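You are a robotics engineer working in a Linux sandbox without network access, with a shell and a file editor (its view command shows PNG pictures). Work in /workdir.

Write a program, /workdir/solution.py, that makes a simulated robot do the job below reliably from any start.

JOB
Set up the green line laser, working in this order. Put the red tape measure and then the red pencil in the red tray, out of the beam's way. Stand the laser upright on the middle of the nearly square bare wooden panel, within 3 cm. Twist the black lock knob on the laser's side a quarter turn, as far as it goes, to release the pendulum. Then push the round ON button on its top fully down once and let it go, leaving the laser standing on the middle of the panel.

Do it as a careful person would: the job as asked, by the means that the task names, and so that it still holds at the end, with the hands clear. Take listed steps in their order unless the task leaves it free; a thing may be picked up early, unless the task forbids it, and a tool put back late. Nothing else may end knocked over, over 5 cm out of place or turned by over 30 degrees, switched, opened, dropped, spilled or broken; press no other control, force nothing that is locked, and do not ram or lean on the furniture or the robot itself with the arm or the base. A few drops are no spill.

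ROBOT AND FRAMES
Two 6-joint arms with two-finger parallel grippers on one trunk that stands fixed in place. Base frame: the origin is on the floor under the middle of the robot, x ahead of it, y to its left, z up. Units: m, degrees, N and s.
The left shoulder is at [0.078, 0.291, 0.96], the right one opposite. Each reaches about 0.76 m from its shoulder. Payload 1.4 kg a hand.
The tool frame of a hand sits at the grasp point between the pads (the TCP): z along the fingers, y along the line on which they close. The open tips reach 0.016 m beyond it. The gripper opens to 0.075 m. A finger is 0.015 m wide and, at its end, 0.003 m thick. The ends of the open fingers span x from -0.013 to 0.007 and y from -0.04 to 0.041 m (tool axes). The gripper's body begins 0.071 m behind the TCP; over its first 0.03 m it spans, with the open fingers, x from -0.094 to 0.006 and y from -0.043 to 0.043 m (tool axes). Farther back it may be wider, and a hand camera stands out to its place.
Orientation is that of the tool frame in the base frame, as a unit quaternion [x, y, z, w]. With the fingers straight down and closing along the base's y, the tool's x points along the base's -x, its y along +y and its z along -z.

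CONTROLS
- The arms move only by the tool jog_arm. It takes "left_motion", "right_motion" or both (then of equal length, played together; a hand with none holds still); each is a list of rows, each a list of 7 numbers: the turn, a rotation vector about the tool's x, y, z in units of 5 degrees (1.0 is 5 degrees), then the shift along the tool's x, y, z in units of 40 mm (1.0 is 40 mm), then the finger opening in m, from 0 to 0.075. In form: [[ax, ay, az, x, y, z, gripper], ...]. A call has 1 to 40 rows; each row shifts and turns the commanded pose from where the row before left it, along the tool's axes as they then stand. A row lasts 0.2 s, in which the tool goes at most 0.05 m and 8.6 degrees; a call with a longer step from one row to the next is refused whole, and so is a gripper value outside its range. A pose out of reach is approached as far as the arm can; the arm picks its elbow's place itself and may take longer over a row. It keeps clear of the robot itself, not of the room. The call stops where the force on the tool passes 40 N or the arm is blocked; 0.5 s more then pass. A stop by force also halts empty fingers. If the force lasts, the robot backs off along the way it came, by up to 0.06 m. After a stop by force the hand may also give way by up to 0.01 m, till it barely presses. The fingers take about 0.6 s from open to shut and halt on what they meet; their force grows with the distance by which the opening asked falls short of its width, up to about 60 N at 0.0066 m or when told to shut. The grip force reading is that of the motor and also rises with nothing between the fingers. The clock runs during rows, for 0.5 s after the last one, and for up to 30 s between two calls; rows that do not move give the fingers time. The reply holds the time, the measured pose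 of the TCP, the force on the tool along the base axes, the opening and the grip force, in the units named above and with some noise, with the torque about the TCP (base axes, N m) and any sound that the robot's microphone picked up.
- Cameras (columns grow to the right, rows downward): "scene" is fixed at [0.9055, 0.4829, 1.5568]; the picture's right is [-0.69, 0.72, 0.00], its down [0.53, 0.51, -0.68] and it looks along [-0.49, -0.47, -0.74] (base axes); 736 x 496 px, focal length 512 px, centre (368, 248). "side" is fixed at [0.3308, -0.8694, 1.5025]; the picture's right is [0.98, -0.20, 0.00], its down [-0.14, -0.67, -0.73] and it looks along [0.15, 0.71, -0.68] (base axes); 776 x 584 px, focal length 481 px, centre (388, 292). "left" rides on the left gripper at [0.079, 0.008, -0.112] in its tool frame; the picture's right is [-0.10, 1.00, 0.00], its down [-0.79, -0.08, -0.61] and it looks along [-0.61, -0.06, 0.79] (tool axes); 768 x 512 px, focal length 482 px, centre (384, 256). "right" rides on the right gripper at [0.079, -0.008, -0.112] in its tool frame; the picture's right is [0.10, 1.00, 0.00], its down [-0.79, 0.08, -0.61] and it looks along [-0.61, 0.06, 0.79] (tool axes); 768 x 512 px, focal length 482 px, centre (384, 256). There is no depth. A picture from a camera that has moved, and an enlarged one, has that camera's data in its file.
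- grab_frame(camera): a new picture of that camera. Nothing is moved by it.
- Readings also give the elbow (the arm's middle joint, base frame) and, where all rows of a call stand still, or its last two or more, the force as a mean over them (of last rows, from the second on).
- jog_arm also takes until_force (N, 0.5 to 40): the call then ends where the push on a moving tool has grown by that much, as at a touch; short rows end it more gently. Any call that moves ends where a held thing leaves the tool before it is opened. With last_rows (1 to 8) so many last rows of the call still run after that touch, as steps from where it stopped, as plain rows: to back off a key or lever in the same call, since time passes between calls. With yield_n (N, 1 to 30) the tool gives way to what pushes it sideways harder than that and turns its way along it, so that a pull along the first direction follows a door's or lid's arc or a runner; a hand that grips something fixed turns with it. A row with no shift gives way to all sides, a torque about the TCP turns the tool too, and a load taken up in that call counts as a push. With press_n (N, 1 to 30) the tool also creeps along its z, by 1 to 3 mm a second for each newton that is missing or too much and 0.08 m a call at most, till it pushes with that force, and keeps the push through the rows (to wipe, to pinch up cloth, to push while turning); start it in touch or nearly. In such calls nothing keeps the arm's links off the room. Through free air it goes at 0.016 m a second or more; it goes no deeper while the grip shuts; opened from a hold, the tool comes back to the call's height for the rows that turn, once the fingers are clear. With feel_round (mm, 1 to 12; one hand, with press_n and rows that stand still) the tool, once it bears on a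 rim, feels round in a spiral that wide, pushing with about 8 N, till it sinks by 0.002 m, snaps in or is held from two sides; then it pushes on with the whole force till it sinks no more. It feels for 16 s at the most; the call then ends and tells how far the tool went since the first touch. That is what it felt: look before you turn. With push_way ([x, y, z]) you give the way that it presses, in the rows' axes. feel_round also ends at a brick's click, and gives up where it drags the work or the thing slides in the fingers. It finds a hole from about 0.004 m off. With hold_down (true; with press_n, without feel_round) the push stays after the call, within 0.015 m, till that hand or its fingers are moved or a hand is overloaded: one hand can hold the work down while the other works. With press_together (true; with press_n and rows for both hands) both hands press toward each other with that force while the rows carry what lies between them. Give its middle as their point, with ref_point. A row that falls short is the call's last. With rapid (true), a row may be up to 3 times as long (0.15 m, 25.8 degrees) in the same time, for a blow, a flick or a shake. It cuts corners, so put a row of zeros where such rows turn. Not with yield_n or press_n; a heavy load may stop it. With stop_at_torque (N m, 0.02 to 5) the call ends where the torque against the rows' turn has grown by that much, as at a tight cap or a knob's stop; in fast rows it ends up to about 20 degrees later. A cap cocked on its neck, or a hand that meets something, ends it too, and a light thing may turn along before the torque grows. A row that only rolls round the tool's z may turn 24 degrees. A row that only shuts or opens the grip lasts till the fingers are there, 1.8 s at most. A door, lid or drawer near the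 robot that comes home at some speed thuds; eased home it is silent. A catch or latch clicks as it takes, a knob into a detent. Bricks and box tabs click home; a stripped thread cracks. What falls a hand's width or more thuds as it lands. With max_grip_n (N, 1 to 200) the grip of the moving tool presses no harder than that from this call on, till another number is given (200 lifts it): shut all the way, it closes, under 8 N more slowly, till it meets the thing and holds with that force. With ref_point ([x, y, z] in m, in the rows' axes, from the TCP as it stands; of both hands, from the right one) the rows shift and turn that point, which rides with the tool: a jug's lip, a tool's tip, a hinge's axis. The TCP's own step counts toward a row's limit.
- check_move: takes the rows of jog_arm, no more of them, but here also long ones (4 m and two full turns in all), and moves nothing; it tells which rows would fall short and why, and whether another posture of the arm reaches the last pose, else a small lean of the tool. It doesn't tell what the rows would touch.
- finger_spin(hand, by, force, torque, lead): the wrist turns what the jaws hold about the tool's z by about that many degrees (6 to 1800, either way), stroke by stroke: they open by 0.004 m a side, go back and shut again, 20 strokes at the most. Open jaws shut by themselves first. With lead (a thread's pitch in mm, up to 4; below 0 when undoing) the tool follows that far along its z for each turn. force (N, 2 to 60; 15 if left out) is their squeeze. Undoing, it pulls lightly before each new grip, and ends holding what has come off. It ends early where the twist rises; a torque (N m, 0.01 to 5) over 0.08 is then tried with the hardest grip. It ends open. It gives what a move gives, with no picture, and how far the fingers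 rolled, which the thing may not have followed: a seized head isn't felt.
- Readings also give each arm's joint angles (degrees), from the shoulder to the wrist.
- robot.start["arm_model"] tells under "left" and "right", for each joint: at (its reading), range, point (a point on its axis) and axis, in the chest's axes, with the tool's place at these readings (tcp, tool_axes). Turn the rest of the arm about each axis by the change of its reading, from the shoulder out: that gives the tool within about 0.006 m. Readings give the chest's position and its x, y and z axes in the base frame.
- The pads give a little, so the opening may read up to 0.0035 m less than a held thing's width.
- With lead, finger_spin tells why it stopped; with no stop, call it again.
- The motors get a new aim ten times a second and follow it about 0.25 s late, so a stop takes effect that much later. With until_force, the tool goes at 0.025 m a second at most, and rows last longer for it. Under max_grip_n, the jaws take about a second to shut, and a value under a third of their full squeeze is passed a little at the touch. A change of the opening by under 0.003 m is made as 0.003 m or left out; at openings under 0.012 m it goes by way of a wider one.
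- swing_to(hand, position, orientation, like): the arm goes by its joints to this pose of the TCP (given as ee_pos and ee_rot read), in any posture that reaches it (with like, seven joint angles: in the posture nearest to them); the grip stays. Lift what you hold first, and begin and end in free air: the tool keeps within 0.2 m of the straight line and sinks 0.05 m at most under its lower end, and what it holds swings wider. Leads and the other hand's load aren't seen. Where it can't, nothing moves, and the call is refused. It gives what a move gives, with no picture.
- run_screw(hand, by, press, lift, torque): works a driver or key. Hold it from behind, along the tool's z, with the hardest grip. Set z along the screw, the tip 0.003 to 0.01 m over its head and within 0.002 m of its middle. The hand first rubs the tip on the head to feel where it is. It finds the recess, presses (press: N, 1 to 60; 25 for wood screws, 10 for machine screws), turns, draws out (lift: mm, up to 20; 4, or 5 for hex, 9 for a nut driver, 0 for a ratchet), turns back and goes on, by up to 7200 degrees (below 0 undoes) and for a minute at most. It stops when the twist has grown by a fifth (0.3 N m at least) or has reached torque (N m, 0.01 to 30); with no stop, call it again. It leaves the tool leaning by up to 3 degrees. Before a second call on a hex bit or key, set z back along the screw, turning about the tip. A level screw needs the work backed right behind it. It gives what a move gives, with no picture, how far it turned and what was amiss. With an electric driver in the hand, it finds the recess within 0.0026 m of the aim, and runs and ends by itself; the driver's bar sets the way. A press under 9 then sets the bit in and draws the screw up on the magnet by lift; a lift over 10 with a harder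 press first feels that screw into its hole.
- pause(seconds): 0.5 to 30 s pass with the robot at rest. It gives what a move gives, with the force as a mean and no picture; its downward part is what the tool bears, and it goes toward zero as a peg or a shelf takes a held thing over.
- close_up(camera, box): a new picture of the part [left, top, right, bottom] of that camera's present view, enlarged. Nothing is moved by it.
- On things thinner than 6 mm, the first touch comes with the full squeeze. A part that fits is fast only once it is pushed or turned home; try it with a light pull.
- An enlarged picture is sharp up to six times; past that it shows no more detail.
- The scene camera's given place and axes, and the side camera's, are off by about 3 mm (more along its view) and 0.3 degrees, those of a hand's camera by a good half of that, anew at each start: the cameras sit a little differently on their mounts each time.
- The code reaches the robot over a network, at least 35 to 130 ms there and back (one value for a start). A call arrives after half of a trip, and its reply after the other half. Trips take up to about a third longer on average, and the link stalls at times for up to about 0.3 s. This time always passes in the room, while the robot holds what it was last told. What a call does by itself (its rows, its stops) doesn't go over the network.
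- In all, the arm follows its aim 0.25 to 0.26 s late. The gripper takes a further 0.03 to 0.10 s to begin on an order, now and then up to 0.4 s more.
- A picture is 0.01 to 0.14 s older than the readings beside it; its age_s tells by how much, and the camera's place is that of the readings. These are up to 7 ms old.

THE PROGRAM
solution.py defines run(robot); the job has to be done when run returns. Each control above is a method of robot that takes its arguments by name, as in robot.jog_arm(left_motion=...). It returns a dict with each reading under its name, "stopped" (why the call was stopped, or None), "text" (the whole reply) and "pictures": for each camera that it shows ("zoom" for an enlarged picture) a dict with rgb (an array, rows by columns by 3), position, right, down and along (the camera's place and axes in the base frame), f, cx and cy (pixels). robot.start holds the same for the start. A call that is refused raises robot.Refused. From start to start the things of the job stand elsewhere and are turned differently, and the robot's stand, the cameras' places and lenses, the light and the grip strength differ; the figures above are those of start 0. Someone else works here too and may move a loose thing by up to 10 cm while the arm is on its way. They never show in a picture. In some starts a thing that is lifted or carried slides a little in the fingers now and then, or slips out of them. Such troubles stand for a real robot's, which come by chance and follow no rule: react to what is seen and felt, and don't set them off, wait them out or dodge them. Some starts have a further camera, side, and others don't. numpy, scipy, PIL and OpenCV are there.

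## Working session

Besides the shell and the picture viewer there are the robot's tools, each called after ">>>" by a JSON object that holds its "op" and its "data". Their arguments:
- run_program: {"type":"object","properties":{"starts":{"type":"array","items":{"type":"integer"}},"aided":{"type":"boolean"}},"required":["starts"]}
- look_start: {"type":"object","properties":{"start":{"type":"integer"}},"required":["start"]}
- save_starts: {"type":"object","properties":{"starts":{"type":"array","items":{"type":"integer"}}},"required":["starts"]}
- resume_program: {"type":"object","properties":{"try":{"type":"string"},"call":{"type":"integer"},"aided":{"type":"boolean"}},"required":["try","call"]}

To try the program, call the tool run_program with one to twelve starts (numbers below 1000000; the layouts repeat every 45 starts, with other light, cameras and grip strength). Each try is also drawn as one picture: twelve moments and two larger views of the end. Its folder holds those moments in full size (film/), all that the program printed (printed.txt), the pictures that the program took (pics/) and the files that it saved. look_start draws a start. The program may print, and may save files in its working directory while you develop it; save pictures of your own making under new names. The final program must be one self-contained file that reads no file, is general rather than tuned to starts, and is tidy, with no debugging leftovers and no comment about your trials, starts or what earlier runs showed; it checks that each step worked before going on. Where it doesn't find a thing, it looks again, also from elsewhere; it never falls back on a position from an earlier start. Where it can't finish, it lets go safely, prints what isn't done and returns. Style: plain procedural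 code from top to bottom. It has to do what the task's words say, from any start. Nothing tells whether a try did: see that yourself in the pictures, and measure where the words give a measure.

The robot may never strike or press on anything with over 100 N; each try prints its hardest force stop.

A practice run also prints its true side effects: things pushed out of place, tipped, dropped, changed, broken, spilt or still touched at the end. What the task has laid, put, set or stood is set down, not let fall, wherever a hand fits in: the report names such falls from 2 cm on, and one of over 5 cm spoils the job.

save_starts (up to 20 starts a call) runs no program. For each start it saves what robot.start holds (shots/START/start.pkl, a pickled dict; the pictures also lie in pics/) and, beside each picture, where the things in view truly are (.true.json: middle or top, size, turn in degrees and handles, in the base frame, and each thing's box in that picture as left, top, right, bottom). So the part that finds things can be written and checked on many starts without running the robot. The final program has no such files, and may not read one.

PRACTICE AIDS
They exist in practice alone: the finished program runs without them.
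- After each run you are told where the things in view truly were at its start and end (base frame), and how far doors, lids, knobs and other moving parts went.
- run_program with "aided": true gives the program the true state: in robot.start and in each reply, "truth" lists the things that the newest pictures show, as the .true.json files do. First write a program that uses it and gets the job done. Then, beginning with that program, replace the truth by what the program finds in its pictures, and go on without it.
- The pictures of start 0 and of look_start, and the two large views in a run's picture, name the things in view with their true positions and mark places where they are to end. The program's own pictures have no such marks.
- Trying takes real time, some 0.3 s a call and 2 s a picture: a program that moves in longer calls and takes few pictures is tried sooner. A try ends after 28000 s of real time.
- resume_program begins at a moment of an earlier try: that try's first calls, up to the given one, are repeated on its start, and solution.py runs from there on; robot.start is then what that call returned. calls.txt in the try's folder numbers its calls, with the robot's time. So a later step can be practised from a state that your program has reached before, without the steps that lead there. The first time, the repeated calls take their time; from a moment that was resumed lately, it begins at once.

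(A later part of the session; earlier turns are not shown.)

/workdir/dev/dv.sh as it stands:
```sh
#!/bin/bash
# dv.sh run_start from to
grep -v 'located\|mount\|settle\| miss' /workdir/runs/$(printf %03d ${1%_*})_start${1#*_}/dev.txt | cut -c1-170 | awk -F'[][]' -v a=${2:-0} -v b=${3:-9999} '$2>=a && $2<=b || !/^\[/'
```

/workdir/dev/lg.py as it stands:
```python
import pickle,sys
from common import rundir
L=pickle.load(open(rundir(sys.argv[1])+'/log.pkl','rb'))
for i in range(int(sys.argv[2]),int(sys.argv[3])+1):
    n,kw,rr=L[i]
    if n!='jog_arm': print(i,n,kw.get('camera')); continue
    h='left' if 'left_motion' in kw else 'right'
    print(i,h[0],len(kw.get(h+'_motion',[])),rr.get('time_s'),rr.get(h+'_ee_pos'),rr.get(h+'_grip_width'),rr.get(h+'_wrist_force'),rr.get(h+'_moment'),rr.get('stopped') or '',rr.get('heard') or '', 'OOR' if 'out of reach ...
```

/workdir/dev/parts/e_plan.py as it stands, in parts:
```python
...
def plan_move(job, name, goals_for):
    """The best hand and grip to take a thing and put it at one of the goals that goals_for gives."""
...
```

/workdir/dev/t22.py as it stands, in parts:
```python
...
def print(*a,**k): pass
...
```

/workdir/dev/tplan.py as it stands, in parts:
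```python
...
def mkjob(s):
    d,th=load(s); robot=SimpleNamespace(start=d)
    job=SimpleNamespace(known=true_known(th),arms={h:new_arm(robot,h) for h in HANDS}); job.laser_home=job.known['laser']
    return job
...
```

```bash
cd /workdir/runs; for s in 387 252; do echo == $s; ls 032_start$s | head -30; tail -5 032_start$s/printed.txt; tail -25 032_start$s/dev.txt; tail -5 032_start$s/calls.txt | cut -c1-200; done
```

```text
== 387
calls.txt
dev.txt
film
film.png
pics
printed.txt
r004_01.pkl
r006_02.pkl
r008_03.pkl
r010_04.pkl
r012_05.pkl
r014_06.pkl
r016_07.pkl
r016_08.pkl
r016_09.pkl
r016_10.pkl
r016_11.pkl
r016_12.pkl
r016_13.pkl
r016_14.pkl
r016_15.pkl
r016_16.pkl
r048_17.pkl
r049_18.pkl
r052_19.pkl
solution.py
v004_01_tray.jpg
v006_02_panel.jpg
v008_03_laser.jpg
v010_04_laser.jpg
[16] confirm panel f527 1.0 [ 6.8 -7.1  0.   0.2] [ 0.2935 -0.3014] 0.7273 45.1
[16] confirm laser f677 0.82 [-0.3  2.7 -3.1  0.1] [ 0.423  -0.1114] 0.7204 -22.1
[16] confirm laser f527 0.64 [ 4.7 -3.5 -3.4  0.9] [ 0.428  -0.1176] 0.7202 -21.2
[16] confirm tape f677 1.0 [0.1 0.  0.  1.5] [ 0.1778 -0.4594] 0.7213 78.3
[16] confirm tape f527 1.0 [ 5.8 -7.2  0.   1.6] [ 0.1835 -0.4666] 0.7207 78.4
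[16] confirm pencil f677 1.0 [-0.6  0.7  0.   0. ] [ 0.2449 -0.4193] 0.72 -48.7
[16] confirm pencil f527 1.0 [ 6.3 -6.4  0.   0.9] [ 0.2519 -0.4264] 0.72 -47.9
[16] align [[-10.0, 8.0, 0.0], [-6.0, 7.0, 0.0], [-5.0, 6.0, 0.0], [-6.0, 7.0, 0.0], [-7.0, 7.0, 0.0]]
[31]   mount [-1.   -0.5   0.75]
[34]   mount [-1.   -0.5   0.75]
[34]   located 178 of 194
[34]   miss [-0.7 13.7 -4.4  3.  -1.9 -3.7] 178
[37]   mount [-1.   -0.5   0.75]
[37]   located 231 of 247
[37]   miss [ 1.6  0.4  1.9 -0.1 -0.2 -0. ] 231
[41]   mount [-1.25 -0.5  -2.25]
[41]   located 20 of 29
[41]   miss [-5.1  6.  -1.6  3.2  0.2  0.3] 20
[44]   mount [-1.25 -0.75 -2.25]
[47]   mount [-1.25 -0.75 -2.25]
[47]   located 73 of 77
[47]   miss [-0.7  4.9  1.1 -1.2 -0.7 -0.2] 73
[48] confirm tray f1231 1.0 [-0.   0.1  0.  -0. ] [ 0.0223 -0.6202] 0.7249 146.1
[49] confirm tape f3414 0.63 [-0.3  0.4  0.  -1.3] [ 0.1774 -0.459 ] 0.722 75.5
[52] confirm tape f3414 1.0 [-0.7  0.5 -1.4 72.2] [ 0.1777 -0.4594] 0.7283 77.0
48 51.1 s close_up
49 51.3 s close_up
50 54.2 s jog_arm
51 54.3 s grab_frame
52 54.5 s close_up
== 252
calls.txt
dev.txt
film
film.png
pics
printed.txt
r004_01.pkl
r006_02.pkl
r008_03.pkl
r010_04.pkl
r012_05.pkl
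r041_06.pkl
r042_07.pkl
r045_08.pkl
r048_09.pkl
r051_10.pkl
r058_11.pkl
r059_12.pkl
r060_13.pkl
r061_14.pkl
solution.py
v004_01_tray.jpg
v006_02_panel.jpg
v008_03_laser.jpg
v010_04_tape.jpg
v012_05_pencil.jpg
v041_06_tray.jpg
v042_07_tape.jpg
v045_08_tape.jpg
v048_09_tape.jpg
[42] confirm tape f2927 1.0 [-0.  -0.   0.   0.6] [ 0.1835 -0.4633] 0.7262 77.6
[42] plan tape right 5.8 2.8 [-51.66   0.08] [ 0.081 -0.619  0.724]
[45]   mount [ 0.5   0.25 -1.5 ]
[45]   located 80 of 91
[45]   miss [ 1.6  5.  -0.7 -0.1 -0.   0.5] 80
[45] confirm tape f482 1.0 [ 0.2  0.3  0.  -0.6] [ 0.1837 -0.463 ] 0.7255 77.0
[48]   mount [ 0.5   0.25 -1.5 ]
[48]   located 44 of 50
[48]   miss [ 1.6  1.  -0.7 -0.1  0.3  0.1] 44
[48] confirm tape f482 1.0 [-0.4 -0.8  0.  -0.3] [ 0.1833 -0.4637] 0.7245 76.7
[51]   mount [ 0.5   0.   -0.75]
[51]   located 26 of 37
[51]   miss [ 0.8  1.5 -0.9 -0.6 -0.3  0.2] 26
[51] confirm tape f482 1.0 [-0.7 -0.4  0.   0.5] [ 0.1826 -0.4641] 0.724 77.2
[51]    settle [ 0.7 -0.4  0.5] [ 0.01 -0.24  0.1  -0.25  0.07  0.6 ]
[52]    settle [-0.3 -1.3 -0.6] [ 0.21  0.48 -0.46  0.3   0.13 -0.13]
[53] width tape 0.0673 [ 0.2 -1.3 -0. ]
[54]   STOP stopped in row 12 (right hand): the held thing left the tool; the commanded pose is now the measured one False [-1.3, -0.1, -0.8] [-61.   9. 132.  37.  -0. -42.]
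[58]   mount [ 0.5   0.   -0.75]
[58]   located 88 of 108
[58]   miss [-1.1 -0.1 -0.6 -0.3 -0.  -0.1] 88
[58] confirm tape f482 1.0 [ 16.2  -4.6 -83.7   8.6] [ 0.2204 -0.4877] 0.7256 85.6
[59] confirm tape f2909 0.89 [-0.4 -1.2  0.  -0.3] [ 0.22   -0.4889] 0.7242 85.3
[60] confirm tray f1007 0.98 [-0. -0.  0. -0.] [ 0.0292 -0.6237] 0.724 145.9
[61] confirm tape f2927 0.89 [ 0.  -0.   0.   0.6] [ 0.22   -0.4889] 0.7243 85.9
57 78.9 s jog_arm
58 79.1 s grab_frame
59 79.9 s close_up
60 80.2 s close_up
61 80.3 s close_up
```

```bash
cd /workdir/dev; cat parts/b_see.py parts/c_cloth.py; cat devtail.py; cat t29.py tplan.py
```

```text
# ---------------------------------------------------------------- the things' shapes

def combinations(*values):
    return np.array(list(product(*values)))


def discs(x, y, zs, radius):
    angles = np.radians(np.arange(0, 360, 15))
    return np.array([[x + radius * np.cos(a), y + radius * np.sin(a), z] for z in zs for a in angles])


def rounded_box(half_x, half_y, levels, radius):
    """levels: (height, inset) pairs."""
    angles = np.radians(np.arange(0, 91, 22.5))
    return np.array([[sx * (half_x - radius + (radius - inset) * np.cos(a)),
                      sy * (half_y - radius + (radius - inset) * np.sin(a)), z]
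                     for z, inset in levels for a in angles for sx in (1, -1) for sy in (1, -1)])


LASER_LEVELS = [(0.018, 0.0), (0.0873, 0.0), (0.0921, 0.001), (0.0961, 0.0037), (0.0988, 0.0077), (0.0998, 0.0124)]
LASER_MARKS = [
    (discs(0, 0.015, (0.0998, 0.105), 0.0096), (0, 0, 1)),
    (discs(0.012, -0.02, (0.1003,), 0.005), (0, 0, 1)),
    (discs(-0.012, -0.02, (0.1003,), 0.005), (0, 0, 1)),
    (combinations((-0.0286, 0.0286), (-0.0451,), (0.0293, 0.0866)), (0, -1, 0)),
    (combinations((-0.0197, 0.0197), (0.045, 0.046), (0.0403, 0.0842)), (0, 1, 0)),
    (combinations((0.035,), (-0.0247, 0.0247), (0.046, 0.0736)), (1, 0, 0)),
]
KNOB = shift(0, -0.058, 0.058)
LOCKED, FREE = -45, 45
BUTTON = shift(0, 0.015, 0.105)
LETTERING_SKEW = -3.5
# For each thing: its colour, the convex part that has this colour, marks of other colours on it
# with the way they face, its half extents and height, and the turn after which it looks the same.
THINGS = {
    "tray": SimpleNamespace(colour="red", body=rounded_box(0.125, 0.1, [(0, 0), (0.0465, 0)], 0.0085),
                            marks=[], size=(0.125, 0.1, 0.05), period=180),
    "panel": SimpleNamespace(colour="wood", body=combinations((-0.0894, 0.0894), (-0.0994, 0.0994), (0, 0.0165)),
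                             marks=[], size=(0.09, 0.1, PANEL_HEIGHT), period=180),
    "laser": SimpleNamespace(colour="green", body=rounded_box(0.0349, 0.0448, LASER_LEVELS, 0.0125),
                             marks=LASER_MARKS, size=(0.037, 0.047, 0.106), period=360),
    "tape": SimpleNamespace(colour="red", body=discs(0, 0, (0.035,), 0.0238),
                            marks=[], size=(0.035, 0.035, 0.035), period=20),
    "pencil": SimpleNamespace(colour="red", body=combinations((-0.0775, 0.0775), (-0.0058, 0.0058), (0.0005, 0.007)),
                              marks=[], size=(0.095, 0.006, 0.008), period=180),
}
# Hue, its spread, least saturation, least value, and the mix of r, g and b that measures the colour.
COLOURS = {"red": (-2, 15, 0.36, 0.14, (1, -0.5, -0.5)), "wood": (36, 13, 0.22, 0.25, (0.7, 0.3, -1)),
           "green": (117, 35, 0.22, 0.08, (-0.6, 1, -0.4))}


# ---------------------------------------------------------------- finding things in pictures

def cast_of(picture):
    """The camera's colour cast: the commonest tint in a picture that is mostly grey cloth."""
    colours = cv2.blur(np.asarray(picture["rgb"], np.float32) / 255, (5, 5))[::4, ::4].reshape(-1, 3)
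    colours = colours[(colours.max(1) > 0.12) & (colours.max(1) < 0.95)]
    tints = colours / colours.mean(1, keepdims=True)
    cast = np.median(tints, 0)
    for share in (0.7, 0.5, 0.3, 0.2):
        gaps = np.linalg.norm(tints - cast, axis=1)
        cast = tints[gaps <= np.quantile(gaps, share)].mean(0)
    return cast


def view_of(picture, cast=1):
    pose = shift(*picture["position"])
    axes = np.array([picture["right"], picture["down"], picture["along"]]).T
    pose[:3, :3] = Rotation.from_matrix(axes).as_matrix()
    rgb = cv2.GaussianBlur(np.asarray(picture["rgb"], np.float32) / 255 / cast, (0, 0), 0.7)
    view = SimpleNamespace(rgb=rgb, hsv=cv2.cvtColor(rgb, cv2.COLOR_RGB2HSV), pose=pose, f=picture["f"],
                           centre=np.array([picture["cx"], picture["cy"]]) - 0.5, clear=np.ones(rgb.shape[:2], bool))
    view.raw = np.asarray(picture["rgb"], np.float32) / 255  # dev
    return view


def project(view, points):
    local = (points - view.pose[:3, 3]) @ view.pose[:3, :3]
    return view.centre + view.f * local[..., :2] / np.maximum(local[..., 2:], 0.01)


def on_level(view, pixels, z):
    """Where the rays through these pixels meet the level z."""
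    flat = (np.asarray(pixels, float) - view.centre) / view.f
    rays = np.concatenate([flat, np.ones_like(flat[..., :1])], -1) @ view.pose[:3, :3].T
    return view.pose[:3, 3] + rays * (z - view.pose[2, 3]) / np.minimum(rays[..., 2:], -1e-3)


def pixel_size(view, pose):
    return np.linalg.norm(pose[:3, 3] - view.pose[:3, 3]) / view.f


def colour_mask(view, colour, around=None, area=0):
    """Pixels of this colour, cut where it has faded to half, whether into dark or into light.

    Where an area of it is expected in the mask around, it may be as pale as glare has made it there.
    """
    hue, saturation, value = np.moveaxis(view.hsv, -1, 0)
    middle, spread, least_saturation, least_value, mix = COLOURS[colour]
    tinted = (np.abs(wrapped(hue - middle)) < spread) & (value > least_value)
    if area:
        typical = np.sort((saturation * tinted)[around])[-int(0.6 * area) - 1]
        least_saturation = np.where(around, np.clip(0.6 * typical, 0.12, least_saturation), least_saturation)
    strength = view.rgb @ np.float32(mix)
    nearby = cv2.dilate(strength * (tinted & (saturation > least_saturation)), np.ones((5, 5)))
    return (nearby > 0) & (strength > nearby / 2)


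def hull_of(view, pose, points):
    return cv2.convexHull(project(view, placed(pose, points)).astype(np.float32))[:, 0]


def filled(view, pose, points, margin=0):
    """Mask of the pixels that a convex shape covers."""
    mask = np.zeros(view.rgb.shape[:2], np.uint8)
    outline = np.round(np.clip(hull_of(view, pose, points), -1e4, 1e4)).astype(np.int32)
    cv2.fillConvexPoly(mask, outline, 1)
    if margin:
        cv2.polylines(mask, [outline], True, 1, 2 * int(margin) + 1)
    return mask > 0


def in_sight(view, pixels):
    """Which of these pixels lie in the picture and aren't hidden by the hand."""
    return ndimage.map_coordinates(view.clear, pixels.T[::-1], order=0)


def outline_points(view, mask, pose):
    """Points on the mask's outline, where it runs smoothly, each with its outward normal."""
    rows, columns = np.nonzero(mask[:, 1:] != mask[:, :-1])
    across = np.c_[columns + 0.5, rows]
    rows, columns = np.nonzero(mask[1:] != mask[:-1])
    points = np.r_[across, np.c_[columns, rows + 0.5]]
    down, right = np.gradient(cv2.GaussianBlur(np.float32(~mask), (0, 0), 0.7))
    blur = max(0.0012 / pixel_size(view, pose), 0.7)
    right, down, size = (ndimage.map_coordinates(cv2.GaussianBlur(layer, (0, 0), blur), points.T[::-1], order=1)
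                         for layer in (right, down, np.hypot(right, down)))
    length = np.hypot(right, down) + 1e-9
    return np.c_[points, right / length, down / length][in_sight(view, points) & (length > 0.85 * size)]


def along(corner_points, spacing):
    """Evenly spaced points on the line through these corners."""
    lengths = np.r_[0, np.cumsum(np.linalg.norm(np.diff(corner_points, axis=0), axis=1))]
    marks = np.arange(0, lengths[-1] + 1e-9, spacing)
    return np.array([np.interp(marks, lengths, column) for column in np.transpose(corner_points)]).T


def visible_parts(view, name, pose):
    eye = placed(np.linalg.inv(pose), [view.pose[:3, 3]])[0]
    facing = [points for points, normal in THINGS[name].marks
              if (eye - points[0]) @ normal > 0.15 * np.linalg.norm(eye)]
    return [THINGS[name].body] + facing


def outline_gaps(view, parts, pose, points):
    """Signed distance in pixels from each point to the nearest outline that faces its way."""
    gaps = []
    for part in parts:
        hull = hull_of(view, pose, part).astype(float)
        sides = np.roll(hull, -1, 0) - hull
        normals = sides[:, ::-1] * (1, -1) / (np.linalg.norm(sides, axis=1, keepdims=True) + 1e-9)
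        beyond = points[:, :2] @ normals.T - (hull * normals).sum(1)
        facing = points[:, 2:] @ normals.T * (1 if part is parts[0] else -1) > 0.5
        gap = np.where(facing, beyond, -1000).max(1)
        gaps.append(np.where(beyond.max(1) > np.maximum(gap, 0), 1000, gap))
    gaps = np.array(gaps)
    return gaps[np.abs(gaps).argmin(0), np.arange(len(points))]


def fit_outline(view, name, pose, points, freedom, widths=(0.006, 0.002, 0.0006)):
    """Move the pose till the thing's outlines lie on the points; freedom is its spread on its own six axes."""
    points = points[::len(points) // 350 + 1]
    parts = visible_parts(view, name, pose)
    freedom = np.asarray(freedom, float)
    spread = (np.diag(freedom) @ np.kron(np.eye(2), pose[:3, :3].T))[freedom > 0]

    def residuals(steps, width):
        gaps = outline_gaps(view, parts, nudged(pose, (steps - 1) @ spread), points) / width
        return np.r_[gaps / np.sqrt(1 + gaps ** 2), steps - 1]

    steps = np.ones(len(spread))
    for width in widths:
        pixels = max(width / pixel_size(view, pose), 1.0)
        steps = least_squares(residuals, steps, args=(pixels,), diff_step=1e-3, max_nfev=15, xtol=1e-3).x
    return nudged(pose, (steps - 1) @ spread)


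def match_of(view, name, pose, mask, points):
    """0 to 1: how much of the thing's outline is seen, less any colour that spills over it."""
    parts = visible_parts(view, name, pose)
    slack = max(max(0.0012, 0.018 * THINGS[name].size[1]) / pixel_size(view, pose), 1.3)
    hulls = [np.clip(hull_of(view, pose, part), -2000, 3000) for part in parts]
    expected = np.concatenate([along(np.r_[hull, hull[:1]], 2) for hull in hulls])
    shown = expected[in_sight(view, expected)]
    seen = (cKDTree(points[:, :2]).query(shown)[0] < slack).sum() / max(len(shown), min(len(expected) / 2, 120))
    covered = filled(view, pose, parts[0], slack) & mask
    labels = cv2.connectedComponents(mask.astype(np.uint8))[1]
    touched = np.isin(labels, np.unique(labels[covered]))
    return seen if THINGS[name].marks else seen * (covered.sum() / max(touched.sum(), 1)) ** 2


def outside_tray(view, name, known):
    """Where a thing can be told by its colour, which the tray may share."""
    if name == "pencil" and "tray" in known:
        return ~filled(view, known["tray"], THINGS["tray"].body, 1 + 0.003 / pixel_size(view, known["tray"]))
    return np.ones_like(view.clear)


def lies_over(known, name, x, y):
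    """Whether this place is within the outline of the tray or of the panel."""
    return name in known and (np.abs(placed(np.linalg.inv(known[name]), [[x, y, 0]])[0, :2])
                              < THINGS[name].size[:2]).all()


def support_z(known, name, x, y):
    """Height of what a thing stands on at this place."""
    for support, height in (("panel", PANEL_HEIGHT), ("tray", TRAY_FLOOR)):
        if name not in ("panel", "tray") and lies_over(known, support, x, y):
            return BENCH_Z + height
    return BENCH_Z


def resting(known, name, pose):
    return standing(*pose[:2, 3], support_z(known, name, *pose[:2, 3]), yaw_of(pose))


def leaning(known, pose):
    """Poses in which the laser would lean on the panel's edge near this pose."""
    place = placed(np.linalg.inv(known["panel"]), [pose[:3, 3]])[0, :2]
    beyond = np.abs(place) - THINGS["panel"].size[:2]
    if not -0.025 < beyond.max() < 0.07:
        return []
    if tilt_of(pose) > 5:
        return [pose]
    outward = known["panel"][:3, beyond.argmax()] * np.sign(place[beyond.argmax()])
    return [nudged(upright, np.r_[0, 0, 0, 15 * np.cross((0, 0, 1), outward)])
            for upright in standing(*pose[:2, 3], BENCH_Z + PANEL_HEIGHT / 2, yaw_of(pose) + np.array([0, 180]))]


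def brightness_at(view, points):
    return ndimage.map_coordinates(view.rgb.mean(2), project(view, points).T[::-1], order=1)


def lettering_yaw(view, pose):
    """The tape measure's turn, from the way that the lettering runs on its red disc."""
    steps = np.arange(-0.019, 0.0191, 0.0005)
    points = combinations(steps, steps, (0.035,))
    patch = cv2.GaussianBlur(brightness_at(view, placed(pose, points)).reshape(len(steps), -1), (0, 0), 1)
    edges = np.hypot(*np.gradient(patch)).ravel() * (np.hypot(*points.T[:2]) < 0.018)
    spots = points[edges >= 0.4 * edges.max(), :2]
    spots -= spots.mean(0)
    x, y = np.linalg.eigh(spots.T @ spots)[1][:, 1]
    return yaw_of(pose) + wrapped(2 * (np.degrees(np.arctan2(y, x)) - LETTERING_SKEW)) / 2


def refine(view, name, known, pose, freedom=(0.02, 0.02, 0, 0, 0, 10)):
    """Fit the thing close to where it is expected: (match, pose)."""
    allowed = outside_tray(view, name, known)
    around = filled(view, pose, THINGS[name].body, 0.012 / pixel_size(view, pose)) & allowed
    area = (filled(view, pose, THINGS[name].body) & allowed & view.clear).sum()
    mask = colour_mask(view, THINGS[name].colour, around, area) & allowed
    count, labels = cv2.connectedComponents(mask.astype(np.uint8))
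    near = np.bincount(labels[mask & around], minlength=count)
    likely = near > 0.03 * area
    if name == "tape":
        likely &= np.bincount(labels.ravel()) < 2 * area
    mask = likely[labels]
    points = outline_points(view, mask if THINGS[name].marks else ndimage.binary_fill_holes(mask), pose)
    if len(points) < 20:
        return 0.0, pose
    fits = [fit_outline(view, name, pose, points, freedom, widths + (0.002, 0.0006)) for widths in ((), (0.015, 0.005))]
    match, pose = max(((match_of(view, name, fit, mask, points), fit) for fit in fits), key=first_of)
    return match, standing(*pose[:3, 3], lettering_yaw(view, pose)) if name == "tape" else pose


def search(view, name, known):
    """Fit the thing to each likely patch of its colour: a list of (match, pose), best first."""
    thing = THINGS[name]
    middle_z = (thing.body[:, 2].min() + thing.body[:, 2].max()) / 2
    mask = colour_mask(view, thing.colour) & outside_tray(view, name, known)
    _, labels, stats, middles = cv2.connectedComponentsWithStats(mask.astype(np.uint8))
    found = []
    for label in np.argsort(-stats[1:, cv2.CC_STAT_AREA])[:25] + 1:
        x, y, _ = on_level(view, middles[label], BENCH_Z + middle_z)
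        z = support_z(known, name, x, y)
        x, y, _ = on_level(view, middles[label], z + middle_z)
        if x < -0.15 or np.hypot(x, y) > 0.98:
            continue
        guesses = standing(x, y, z, np.arange(0, thing.period, 20))
        areas = [cv2.contourArea(hull_of(view, guess, thing.body)) for guess in guesses]
        if not 0.25 * min(areas) < stats[label, cv2.CC_STAT_AREA] < 1.6 * max(areas):
            continue
        blob = labels == label
        points = outline_points(view, blob if thing.marks else ndimage.binary_fill_holes(blob), guesses[0])
        if len(points) < 20:
            continue
        rough = [fit_outline(view, name, guess, points[::len(points) // 120 + 1], (0.05, 0.05, 0, 0, 0, 30),
                             (0.015, 0.004)) for guess in guesses]
        rough.sort(key=lambda pose: -match_of(view, name, pose, blob, points))
        fine = [fit_outline(view, name, pose, points, (0.02, 0.02, 0.002, 0, 0, 10)) for pose in rough[:3]]
        found.append(max(((match_of(view, name, pose, blob, points), pose) for pose in fine), key=first_of))
    return sorted(found, key=first_of, reverse=True)


def ridge_in_tray(view, tray):
    """How clearly a ridge like the pencil shows on the tray's floor, where its colour doesn't set it off."""
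    floor, rim = (filled(view, tray, rounded_box(0.116, 0.091, [(z, 0)], 0.01)) for z in (TRAY_FLOOR, 0.05))
    usable = ndimage.binary_erosion(floor & rim & view.clear & (view.hsv[..., 1] > 0.3), iterations=2)
    steps = np.arange(-0.13, 0.13, 0.001)
    points = placed(tray, combinations(steps, steps, (TRAY_FLOOR + 0.007,)))
    patch = np.log(brightness_at(view, points) + 0.03).reshape(len(steps), -1)
    usable = ndimage.map_coordinates(usable, project(view, points).T[::-1], order=0).reshape(patch.shape)
    scores = []
    for angle in np.arange(0, 180, 1.5):
        warp = cv2.getRotationMatrix2D((len(steps) / 2,) * 2, angle, 1)
        turned, valid = (cv2.warpAffine(np.float32(layer), warp, patch.shape) for layer in (patch, usable))
        slopes = cv2.blur(np.clip(np.gradient(turned, axis=1), -0.04, 0.04) * (valid > 0.99), (1, 80)) / 0.04
        rise, fall = (ndimage.maximum_filter1d(sign * slopes, 5) for sign in (1, -1))
        scores.append(np.minimum(rise[:, :-11], fall[:, 11:]).max())
    print('ridge', max(scores))  # dev
    return max(scores)


def fin_angle(view, laser):
    """The turn of the knob's fin from upright, by the way that most edges on it run."""
    steps = np.linspace(-0.01, 0.01, 81)
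    points = combinations(steps, (-0.007,), steps)
    along_x, along_z = np.gradient(brightness_at(view, placed(laser @ KNOB, points)).reshape(81, 81))
    strength = np.hypot(along_x, along_z) * (np.hypot(steps[:, None], steps) < 0.008)
    angles = np.arange(-90, 90)
    skew = np.arctan2(-along_z, along_x)[..., None] - np.radians(angles)
    return angles[(strength[..., None] * np.cos(skew) ** 60).sum((0, 1)).argmax()]


def lamp_is_lit(view, laser):
    """Whether the power lamp is much brighter than the dark lamp beside it."""
    lamp, other = (np.median(brightness_at(view, placed(laser, discs(x, -0.02, (0.1003,), 0.0015))))
                   for x in (-0.012, 0.012))
    print('lamp', round(lamp, 2), round(other, 2))  # dev
    return lamp > 1.5 * other


# ---------------------------------------------------------------- placing a camera by the cloth's pattern

CELL = 0.001
MAP_CORNER = np.array([-0.3, -1.1])
MAP_CELLS = (1500, 2000)


def lens_of(view):
    return np.array([[view.f, 0, view.centre[0]], [0, view.f, view.centre[1]], [0, 0, 1]])


def cell_place(cells):
    flat = MAP_CORNER + CELL * np.asarray(cells, float)
    return np.concatenate([flat, np.full_like(flat[..., :1], BENCH_Z)], -1)


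def pattern_of(view, corner, size):
    """The cloth's fine pattern, as seen from straight above, in a window of the map; and where it is seen."""
    to_ray = np.c_[[0, CELL, 0], [CELL, 0, 0], cell_place(corner) - view.pose[:3, 3]]
    warp = lens_of(view) @ view.pose[:3, :3].T @ to_ray
    grey = np.float32(view.clear & (view.hsv[..., 1] < 0.3))
    layers = np.dstack([np.log(view.rgb.mean(2) + 0.03), grey])
    layers = cv2.warpPerspective(layers, warp, size[::-1], flags=cv2.INTER_LINEAR | cv2.WARP_INVERSE_MAP)
    seen = cv2.erode(np.float32(layers[..., 1] > 0.5), np.ones((5, 5)))
    fine, coarse = (cv2.GaussianBlur(layers[..., 0] * seen, (0, 0), width)
                    / (cv2.GaussianBlur(seen, (0, 0), width) + 1e-4) for width in (1.2, 5))
    pattern = (fine - coarse) * seen
    return pattern / (np.sqrt(cv2.GaussianBlur(pattern ** 2, (0, 0), 6)) + 0.01), seen


def map_cloth(job):
    """Map the cloth round the things from enlarged parts of the scene camera's view."""
    view = view_of(job.robot.start["pictures"]["scene"])
    height, width = view.clear.shape
    total, count = np.zeros((2,) + MAP_CELLS, np.float32)
    for left, top in product(range(4), repeat=2):
        box = np.array([left * width, top * height, (left + 1) * width, (top + 1) * height]) // 4
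        places = on_level(view, combinations(np.linspace(*box[::2], 4), np.linspace(*box[1::2], 4), [0])[:, :2], BENCH_Z)
        if min(np.linalg.norm(places - pose[:3, 3], axis=1).min() for pose in job.known.values()) < 0.2:
            picture = job.robot.close_up(camera="scene", box=box.tolist())["pictures"]["zoom"]
            part = view_of(picture, job.casts["scene"])
            pattern, seen = pattern_of(part, (0, 0), MAP_CELLS)
            total += pattern
            count += seen
    job.cloth = total / np.maximum(count, 1)


def peak_of(scores):
    """(score, place to a fraction of a cell) of the highest score, which may not lie on the rim."""
    i, j = np.unravel_index(scores.argmax(), scores.shape)
    if min(i, j) == 0 or max(i, j) == len(scores) - 1:
        return 0.0, None
    before, after = scores[[i - 1, i], [j, j - 1]], scores[[i + 1, i], [j, j + 1]]
    return scores[i, j], (i, j) + (before - after) / (2 * (before + after - 2 * scores[i, j]) - 1e-9)


def locate(cloth, view):
    """Correct the view's pose by matching patches of the cloth with the map: the number that agree, or 0."""
    for reach, half, slack in ((55, 24, 3.0), (6, 16, 1.2)):
        ahead = on_level(view, view.centre, BENCH_Z) - view.pose[:3, 3]
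        middle = view.pose[:3, 3] + ahead * min(1, 0.3 / np.linalg.norm(ahead))
        corner = np.clip((middle[:2] - MAP_CORNER) // CELL - 300, 90, np.subtract(MAP_CELLS, 690)).astype(int)
        pattern, seen = pattern_of(view, corner, (600, 600))
        pixels, places = [], []
        for i, j in product(range(half, 600 - half, 16), repeat=2):
            patch = np.s_[i - half:i + half, j - half:j + half]
            if seen[patch].mean() < 0.8:
                continue
            top, left = corner + (i, j) - half - reach
            around = cloth[top:top + 2 * (half + reach), left:left + 2 * (half + reach)]
            score, offset = peak_of(cv2.matchTemplate(around, pattern[patch], cv2.TM_CCOEFF_NORMED))
            if score > 0.4:
                pixels.append(project(view, cell_place(corner + (i, j))))
                places.append(cell_place(corner + (i, j) + offset - reach))
        if len(places) < 20:
            return 0
        pixels, places = np.array(pixels), np.array(places)
        agree = cv2.findHomography(places[:, :2], pixels, cv2.RANSAC, slack)[1].ravel() > 0
        if agree.sum() < 15 or np.linalg.eigvalsh(np.cov(places[agree, :2].T))[0] < 0.012 ** 2:
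            return 0
        guess = np.linalg.inv(view.pose)
        _, turned, moved = cv2.solvePnP(places[agree], pixels[agree], lens_of(view), None,
                                        cv2.Rodrigues(guess[:3, :3])[0], guess[:3, 3:].copy(), True)
        view.pose = np.linalg.inv(nudged(shift(*moved.ravel()), np.r_[0, 0, 0, np.degrees(turned.ravel())]))
    print('  located', agree.sum(), 'of', len(agree))  # dev
    return agree.sum()


# ---- development logging ----
import pickle as _pickle, builtins as _b, traceback as _tb
np.set_printoptions(suppress=True, linewidth=200, precision=4)
_state = SimpleNamespace(w=None, f=None, n=0, lags=[])
def print(*a):
    if _state.f is None: _state.f = open('dev.txt', 'w')
    _b.print('[%d]' % (len(_state.w.log) - 1), *a, file=_state.f, flush=True)
def debug_view(view, name, pose, extra=()):
    im = np.ascontiguousarray((np.clip(view.rgb, 0, 1) ** 0.8 * 255).astype(np.uint8)[..., ::-1])
    im[~view.clear] = im[~view.clear] // 2 + np.uint8([40, 0, 0])
    for part in (visible_parts(view, name, pose) if name else []) + list(extra):
        cv2.polylines(im, [np.clip(hull_of(view, pose, part), -5000, 5000).round().astype(np.int32)], True, (0, 255, 255), 1)
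    _state.n += 1
    cv2.imwrite('v%03d_%02d_%s.jpg' % (len(_state.w.log) - 1, _state.n, name), im)
_refine = refine
def refine(view, name, known, pose, *a):
    m, p = _refine(view, name, known, pose, *a)
    debug_view(view, name, p)
    _pickle.dump(dict(png=cv2.imencode('.png', (view.raw * 255).round().astype(np.uint8))[1], clear=np.packbits(view.clear), pose=view.pose, f=view.f,
                      centre=view.centre, name=name, known=dict(known), prior=pose, args=a, out=(m, p)), open('r%03d_%02d.pkl' % (len(_state.w.log) - 1, _state.n), 'wb'))
    return m, p
class _Log:
    def __init__(self, robot):
        self._r = robot; self.Refused = robot.Refused; self.start = robot.start; self.log = []
        if round(robot.start['left_ee_pos'][0] * 1e4) % 2: self.start = dict(robot.start, pictures={c: p for c, p in robot.start['pictures'].items() if c != 'side'})
        self._add('start', {}, robot.start)
    def _add(self, name, kw, r):
        rr = {k: v for k, v in r.items() if k != 'pictures'}
        rr['pictures'] = {c: {a: b for a, b in p.items() if a != 'rgb'} for c, p in r.get('pictures', {}).items()}
        self.log.append((name, kw, rr))
    def __getattr__(self, name):
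        f = getattr(self._r, name)
        def g(**kw):
            try:
                r = f(**kw)
            except self.Refused as e:
                self.log.append((name, kw, {'refused': str(e), 'pictures': {}})); raise
            self._add(name, kw, r)
            return r
        return g
_run = run
def run(robot):
    _state.w = w = _Log(robot); _state.f = None
    try:
        _run(w)
    except Exception:
        print(_tb.format_exc()); _b.print(_tb.format_exc()[-300:])
    finally:
        _pickle.dump(_state.lags, open('lags.pkl', 'wb'))
        _pickle.dump(w.log, open('log.pkl', 'wb'))
from tplan import *
for s in map(int,sys.argv[1:]):
    job=mkjob(s); o='%2d'%s; t=time.time()
    for n in ('tape','pencil','laser'):
        p=plan_move(job,n,tray_goals if n!='laser' else twist_goals)
        path=carry_path(job,n,job.known[n]@p.aim@np.linalg.inv(p.hold),p.goal,p.route,100)
        o+=' | %s %.1f/%.1f %4d %.2f gap %3.0f'%(p.arm.name[0],p.cost,p.taking,*p.route,1000*plate_gap(placed(path,THING_POINTS[n])).min()); job.known[n]=p.goal
    print(o,'%.1f'%(time.time()-t),flush=True)
from lib import *
def mkjob(s):
    d,th=load(s); robot=SimpleNamespace(start=d)
    job=SimpleNamespace(known=true_known(th),arms={h:new_arm(robot,h) for h in HANDS}); job.laser_home=job.known['laser']
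    return job
def tilt_yaw(a): z=a[:3,2]; return round(np.degrees(np.arccos(-z[2]))*np.sign(-a[2,0]))
if __name__=='__main__':
  for s in range(int(sys.argv[1]),int(sys.argv[2])):
    job=mkjob(s); o='%2d'%s
    for n in ('tape','pencil'):
        p=plan_move(job,n,tray_goals); o+=' | %s %.1f t%d e%d'%(p.arm.name[0],p.cost,tilt_yaw(p.aim),rough_postures(p.arm,job.known[n]@p.aim)[2]); job.known[n]=p.goal
    for k in range(4):
        p=plan_move(job,'laser',twist_goals); tc=twist_costs(job,job.known['laser'][None]).min()
        if apart(job.known['laser'],job.known['panel'])<0.01 and tc<min(p.cost+MOVE_COST,UNFIT): o+=' | twist %.1f'%tc; break
        o+=' | L%s %.1f t%d e%d'%(p.arm.name[0],p.cost,tilt_yaw(p.aim),rough_postures(p.arm,job.known['laser']@p.aim)[2]); job.known['laser']=p.goal
    print(o,flush=True)
```

```bash
cd /workdir/runs; ls 032_start387/*.pkl 032_start252/*.pkl | grep -v '/r0'; cat 032_start387/printed.txt 032_start252/printed.txt; cd ../dev; export OMP_NUM_THREADS=1; cat > t30.py <<'E'
from tplan import *
import resource, tracemalloc
for s in map(int,sys.argv[1:]):
    job=mkjob(s)
    for n in ('tape','pencil','laser'):
        tracemalloc.start(); t=time.time()
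        p=plan_move(job,n,tray_goals if n!='laser' else twist_goals)
        print(s,n,'peak MB',tracemalloc.get_traced_memory()[1]>>20,'%.1f s'%(time.time()-t), round(p.cost,2), p.route); tracemalloc.stop()
        job.known[n]=p.goal
print(resource.getrusage(resource.RUSAGE_SELF).ru_maxrss>>10)
E
python t30.py 27 252 0; free -m; cat /sys/fs/cgroup/memory.max /sys/fs/cgroup/memory.events 2>/dev/null
```

```text
27 tape peak MB 1426 7.1 s 5.72 [-52.     0.08]
27 pencil peak MB 1418 4.7 s 4.42 [30.    0.08]
27 laser peak MB 346 1.9 s 2.92 [-173.    0.]
252 tape peak MB 1426 6.6 s 5.72 [-52.     0.08]
252 pencil peak MB 1418 4.0 s 4.42 [30.    0.08]
252 laser peak MB 346 1.4 s 2.92 [-173.    0.]
0 tape peak MB 263 1.1 s 0.22 [-5.  0.]
0 pencil peak MB 197 0.8 s 1.1 [-46.   0.]
0 laser peak MB 110 1.2 s 3.18 [-58.   0.]
1576
               total        used        free      shared  buff/cache   available
Mem:            3984         491        3378          13         361        3493
Swap:              0           0           0
```

```bash
cd /workdir/dev; ./dv.sh 32_297 40 110 | grep -v -e mount -e located | cut -c1-200
```

```text
[42] confirm tray f1698 0.67 [0.1 0.2 0.  0. ] [ 0.0227 -0.6258] 0.7271 -33.9
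[43] confirm tape f3414 0.44 [  0.1   0.6   0.  -36.6] [ 0.179  -0.4639] 0.7202 40.8
[46] confirm tape f3435 1.0 [-1.1  0.4 -1.4 80.4] [ 0.1789 -0.4645] 0.7292 77.1
[46] plan tape right 6.1 3.1 [-35.99   0.08] [ 0.074 -0.621  0.724]
[49] confirm tape f482 1.0 [0.  0.2 0.  0.2] [ 0.179  -0.4644] 0.7238 77.3
[52] confirm tape f482 1.0 [-0.4 -0.6  0.   0.1] [ 0.1786 -0.4649] 0.7229 77.4
[55] confirm tape f482 1.0 [-0.2 -0.4  0.  -0.1] [ 0.1784 -0.4653] 0.7228 77.3
[57] width tape 0.0673 [-1.3  0.2  1. ]
[60] confirm tray f1698 0.6 [ 0.  -0.3  0.   0. ] [ 0.0227 -0.6261] 0.7257 -33.9
[61] carried 0.0673 [ 1.1  0.4 -0.1]
[63] down [-0.3  0.7  6.9  0.4  0.  -0.2] [-1.6, -3.0, 7.6] 0.0673
[64] relaxed [-0.9  1.4  7.1  0.6 -0.  -0.3] [0.6, 1.8, 2.2]
[68] confirm tape f482 1.0 [-0.1 -2.  -7.1 -1.1] [ 0.0733 -0.6211] 0.7324 39.7
[69] confirm tray f1698 0.66 [ 0.  -0.2  0.  -0. ] [ 0.0227 -0.626 ] 0.7261 -33.9
[70] confirm pencil f2864 1.0 [ 0. -0.  0.  0.] [ 0.2468 -0.4251] 0.72 -48.7
[70] plan pencil right 4.0 1.2 [14.76  0.08] [ 0.004 -0.653  0.724]
[73] confirm pencil f482 1.0 [-0.2  0.4  0.  -0. ] [ 0.2466 -0.4247] 0.72 -48.7
[76] confirm pencil f482 1.0 [-0.9 -1.   0.  -0.2] [ 0.2457 -0.4257] 0.72 -48.9
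[79] confirm pencil f482 1.0 [ 0.1 -0.5  0.  -0. ] [ 0.2458 -0.4262] 0.72 -48.9
[83] width pencil 0.0109 [-3.6 -0.  -1.5]
[86] confirm tray f1700 0.04 [-45.7  12.1   0.   -4.4] [-0.0229 -0.614 ] 0.7226 -38.3
[88] confirm tray f1607 0.77 [-3.3  0.4 -3.2 -0. ] [-0.0968 -0.6879] 0.726 131.8
[88] MOVED tray
[91] confirm tray f1618 0.11 [-28.9  16.4   0.    1.9] [-0.1257 -0.6716] 0.7264 133.7
[92] carried 0.0109 [-0.   1.7 -4.2]
[96] down [-3.2 -6.5 11.1 -1.3  0.9  0.1] [1.1, 2.5, 12.1] 0.0106
[97] relaxed [-2.9 -6.8 12.9 -1.4  0.8  0.2] [-0.8, 0.8, 2.7]
[102] ridge 0.59937894
[106] ridge -0.0
[106] ridge 0.61139685
[107] confirm panel f1907 1.0 [17.6 10.9  0.   1.6] [ 0.3057 -0.2882] 0.7286 46.6
[108] confirm laser f3366 0.85 [-0.3  0.3 -0.7 -0. ] [ 0.4261 -0.1188] 0.7242 -22.0
[108] off centre 0.2079
[108] plan laser right 2.8 0.3 [-172.95    0.  ] [ 0.306 -0.288  0.738]
```

View /workdir/runs/032_start297/film.png

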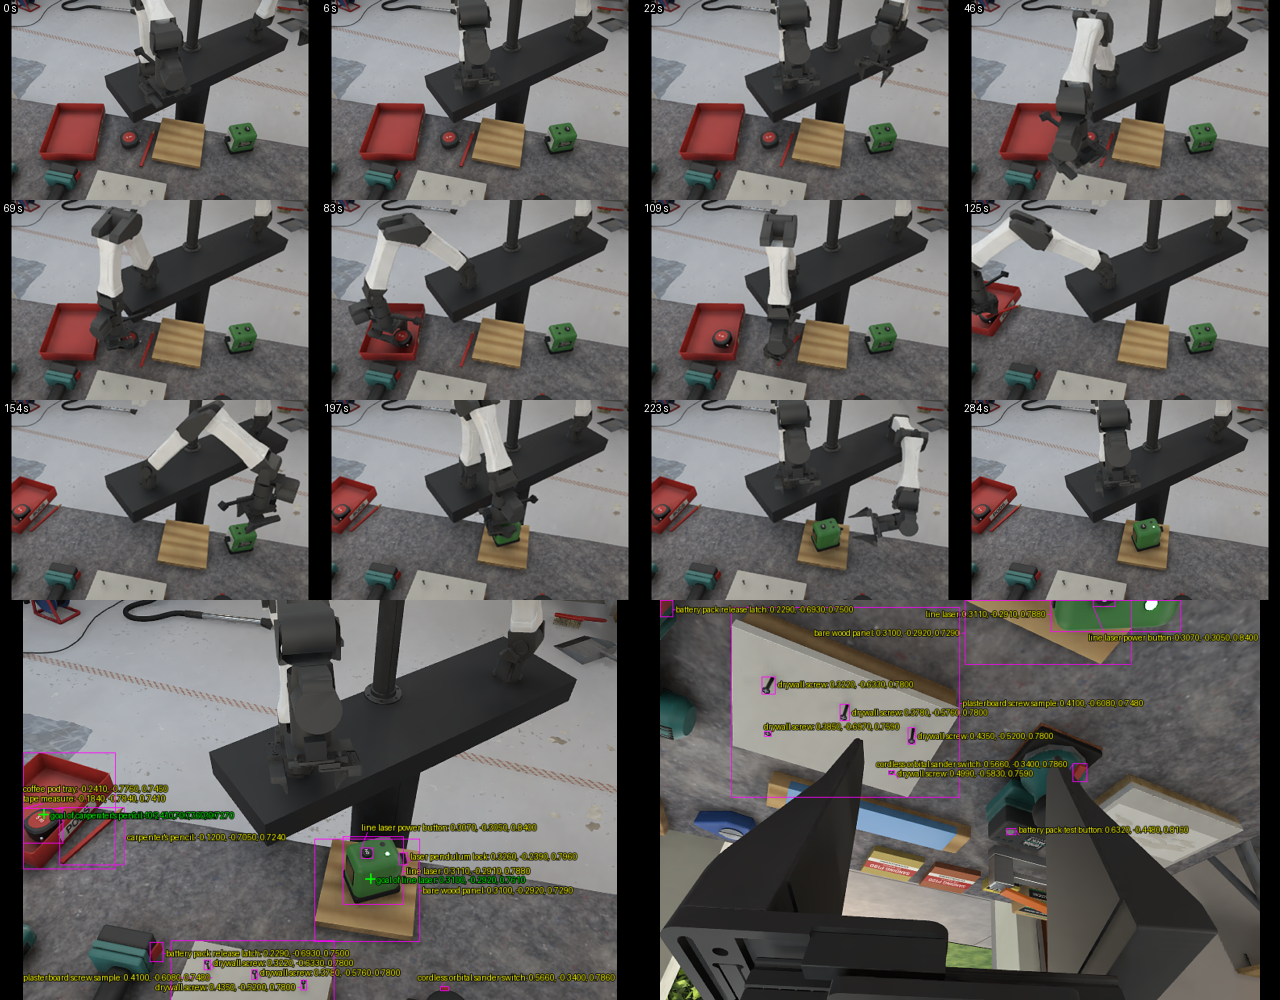

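```bash
cd /workdir/dev; python lg.py 32_297 80 102 | cut -c1-220; ls ../runs/032_start297/film ../runs/032_start297/pics | head -90
```

```text
80 r 4 105.4 [0.2687, -0.4499, 0.7558] 0.0342 [0.1, 0.0, -0.4] [0.02, 0.07, -0.05]   
81 r 1 106.2 [0.264, -0.4468, 0.7549] 0.0342 [2.3, 0.5, 0.1] [-0.04, 0.02, -0.01]   
82 r 4 107.6 [0.2693, -0.4534, 0.7378] 0.0342 [-0.9, 1.9, 3.3] [-0.01, 0.06, -0.08]   
83 r 4 109.2 [0.2686, -0.4546, 0.7377] 0.0109 [-1.0, 1.8, 1.1] [-0.06, 0.07, 0.01]   
84 r 12 112.2 [0.2894, -0.4659, 0.8159] 0.0109 [-0.7, -0.6, -1.8] [-0.03, -0.01, 0.03]   
85 r 24 117.7 [0.0292, -0.6772, 0.8128] 0.0109 [1.0, 4.0, -1.0] [-0.09, -0.01, -0.12]   
86 close_up scene
87 grab_frame scene
88 close_up scene
89 r 1 119.2 [0.0244, -0.6788, 0.8153] 0.0109 [0.8, -4.9, -1.5] [0.04, -0.11, -0.04]   
90 r 24 124.6 [-0.106, -0.7394, 0.8202] 0.0109 [4.3, 8.8, 1.0] [-0.06, -0.03, -0.02]   
91 close_up scene
92 grab_frame scene
93 r 1 125.7 [-0.1062, -0.7396, 0.8193] 0.0109 [4.5, 7.8, 2.4] [0.1, -0.11, -0.05]   
94 r 1 126.5 [-0.1073, -0.7393, 0.815] 0.0109 [3.6, 5.0, 2.3] [0.1, -0.07, -0.07]   
95 r 10 129.1 [-0.1125, -0.7467, 0.7613] 0.0106 [3.4, 5.7, 6.9] [0.05, 0.1, 0.07]   
96 r 8 131.3 [-0.1105, -0.7475, 0.7511] 0.0106 [1.1, 2.5, 12.1] [0.09, -0.05, 0.12]   
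97 r 6 133.1 [-0.1102, -0.7478, 0.7529] 0.0106 [-0.8, 0.8, 2.7] [-0.11, 0.01, 0.07]   
98 r 4 134.7 [-0.1083, -0.747, 0.7527] 0.0338 [0.5, -0.1, 2.8] [0.03, -0.04, 0.01]   
99 r 10 137.3 [-0.1081, -0.7487, 0.8093] 0.0338 [-1.7, -6.7, -2.1] [-0.02, 0.01, 0.01]   
100 r 4 138.9 [-0.1085, -0.7491, 0.8108] 0.0748 [-1.6, -4.1, -2.3] [0.02, -0.05, 0.02]   
101 r 1 139.7 [-0.1085, -0.7491, 0.8108] 0.0748 [-0.9, -3.8, -1.8] [-0.03, -0.01, 0.0]   
102 grab_frame right
../runs/032_start297/film:
00_0s.png
01_6s.png
02_22s.png
03_46s.png
04_69s.png
05_83s.png
06_109s.png
07_125s.png
08_154s.png
09_197s.png
10_223s.png
11_284s.png

../runs/032_start297/pics:
000_left.json
000_left.png
000_right.json
000_right.png
000_scene.json
000_scene.png
000_side.json
000_side.png
003_scene.json
003_scene.png
004_zoom.json
004_zoom.png
005_scene.json
005_scene.png
006_zoom.json
006_zoom.png
007_scene.json
007_scene.png
008_zoom.json
008_zoom.png
009_scene.json
009_scene.png
010_zoom.json
010_zoom.png
011_scene.json
011_scene.png
012_zoom.json
012_zoom.png
013_zoom.json
013_zoom.png
014_zoom.json
014_zoom.png
015_zoom.json
015_zoom.png
016_zoom.json
016_zoom.png
017_zoom.json
017_zoom.png
018_zoom.json
018_zoom.png
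019_zoom.json
019_zoom.png
020_zoom.json
020_zoom.png
021_zoom.json
021_zoom.png
022_zoom.json
022_zoom.png
026_left.json
026_left.png
030_left.json
030_left.png
033_left.json
033_left.png
039_right.json
039_right.png
043_right.json
043_right.png
047_right.json
047_right.png
048_zoom.json
048_zoom.png
049_zoom.json
049_zoom.png
051_scene.json
051_scene.png
052_zoom.json
052_zoom.png
056_right.json
056_right.png
059_right.json
059_right.png
063_right.json
063_right.png
070_zoom.json
```

```bash
cd /workdir/dev; ls ../runs/032_start297/pics/*.png | tail -n +36 | head -24; cat mv.py; python mv.py 3 520 ../runs/032_start297/v079* ../runs/032_start297/v086* ../runs/032_start297/v088* ../runs/032_start297/v091* ../runs/032_start297/v070* ../runs/032_start297/film/06*
```

```text
../runs/032_start297/pics/059_right.png
../runs/032_start297/pics/063_right.png
../runs/032_start297/pics/070_zoom.png
../runs/032_start297/pics/071_scene.png
../runs/032_start297/pics/080_right.png
../runs/032_start297/pics/081_zoom.png
../runs/032_start297/pics/082_zoom.png
../runs/032_start297/pics/086_right.png
../runs/032_start297/pics/089_right.png
../runs/032_start297/pics/093_right.png
../runs/032_start297/pics/102_zoom.png
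../runs/032_start297/pics/103_scene.png
../runs/032_start297/pics/104_zoom.png
../runs/032_start297/pics/108_zoom.png
../runs/032_start297/pics/109_scene.png
../runs/032_start297/pics/120_right.png
../runs/032_start297/pics/124_right.png
../runs/032_start297/pics/125_zoom.png
../runs/032_start297/pics/126_zoom.png
../runs/032_start297/pics/127_zoom.png
../runs/032_start297/pics/131_right.png
../runs/032_start297/pics/134_right.png
../runs/032_start297/pics/137_right.png
../runs/032_start297/pics/143_right.png
import sys,glob,cv2,os
from common import montage,label
fs=[f for a in sys.argv[3:] for f in sorted(glob.glob(a))]
w=int(sys.argv[2])
cv2.imwrite('/workdir/dev/z.png',montage([label(cv2.resize(cv2.imread(f),(w,w*2//3),interpolation=cv2.INTER_AREA),os.path.basename(f)[:-4]) for f in fs],int(sys.argv[1])))
```

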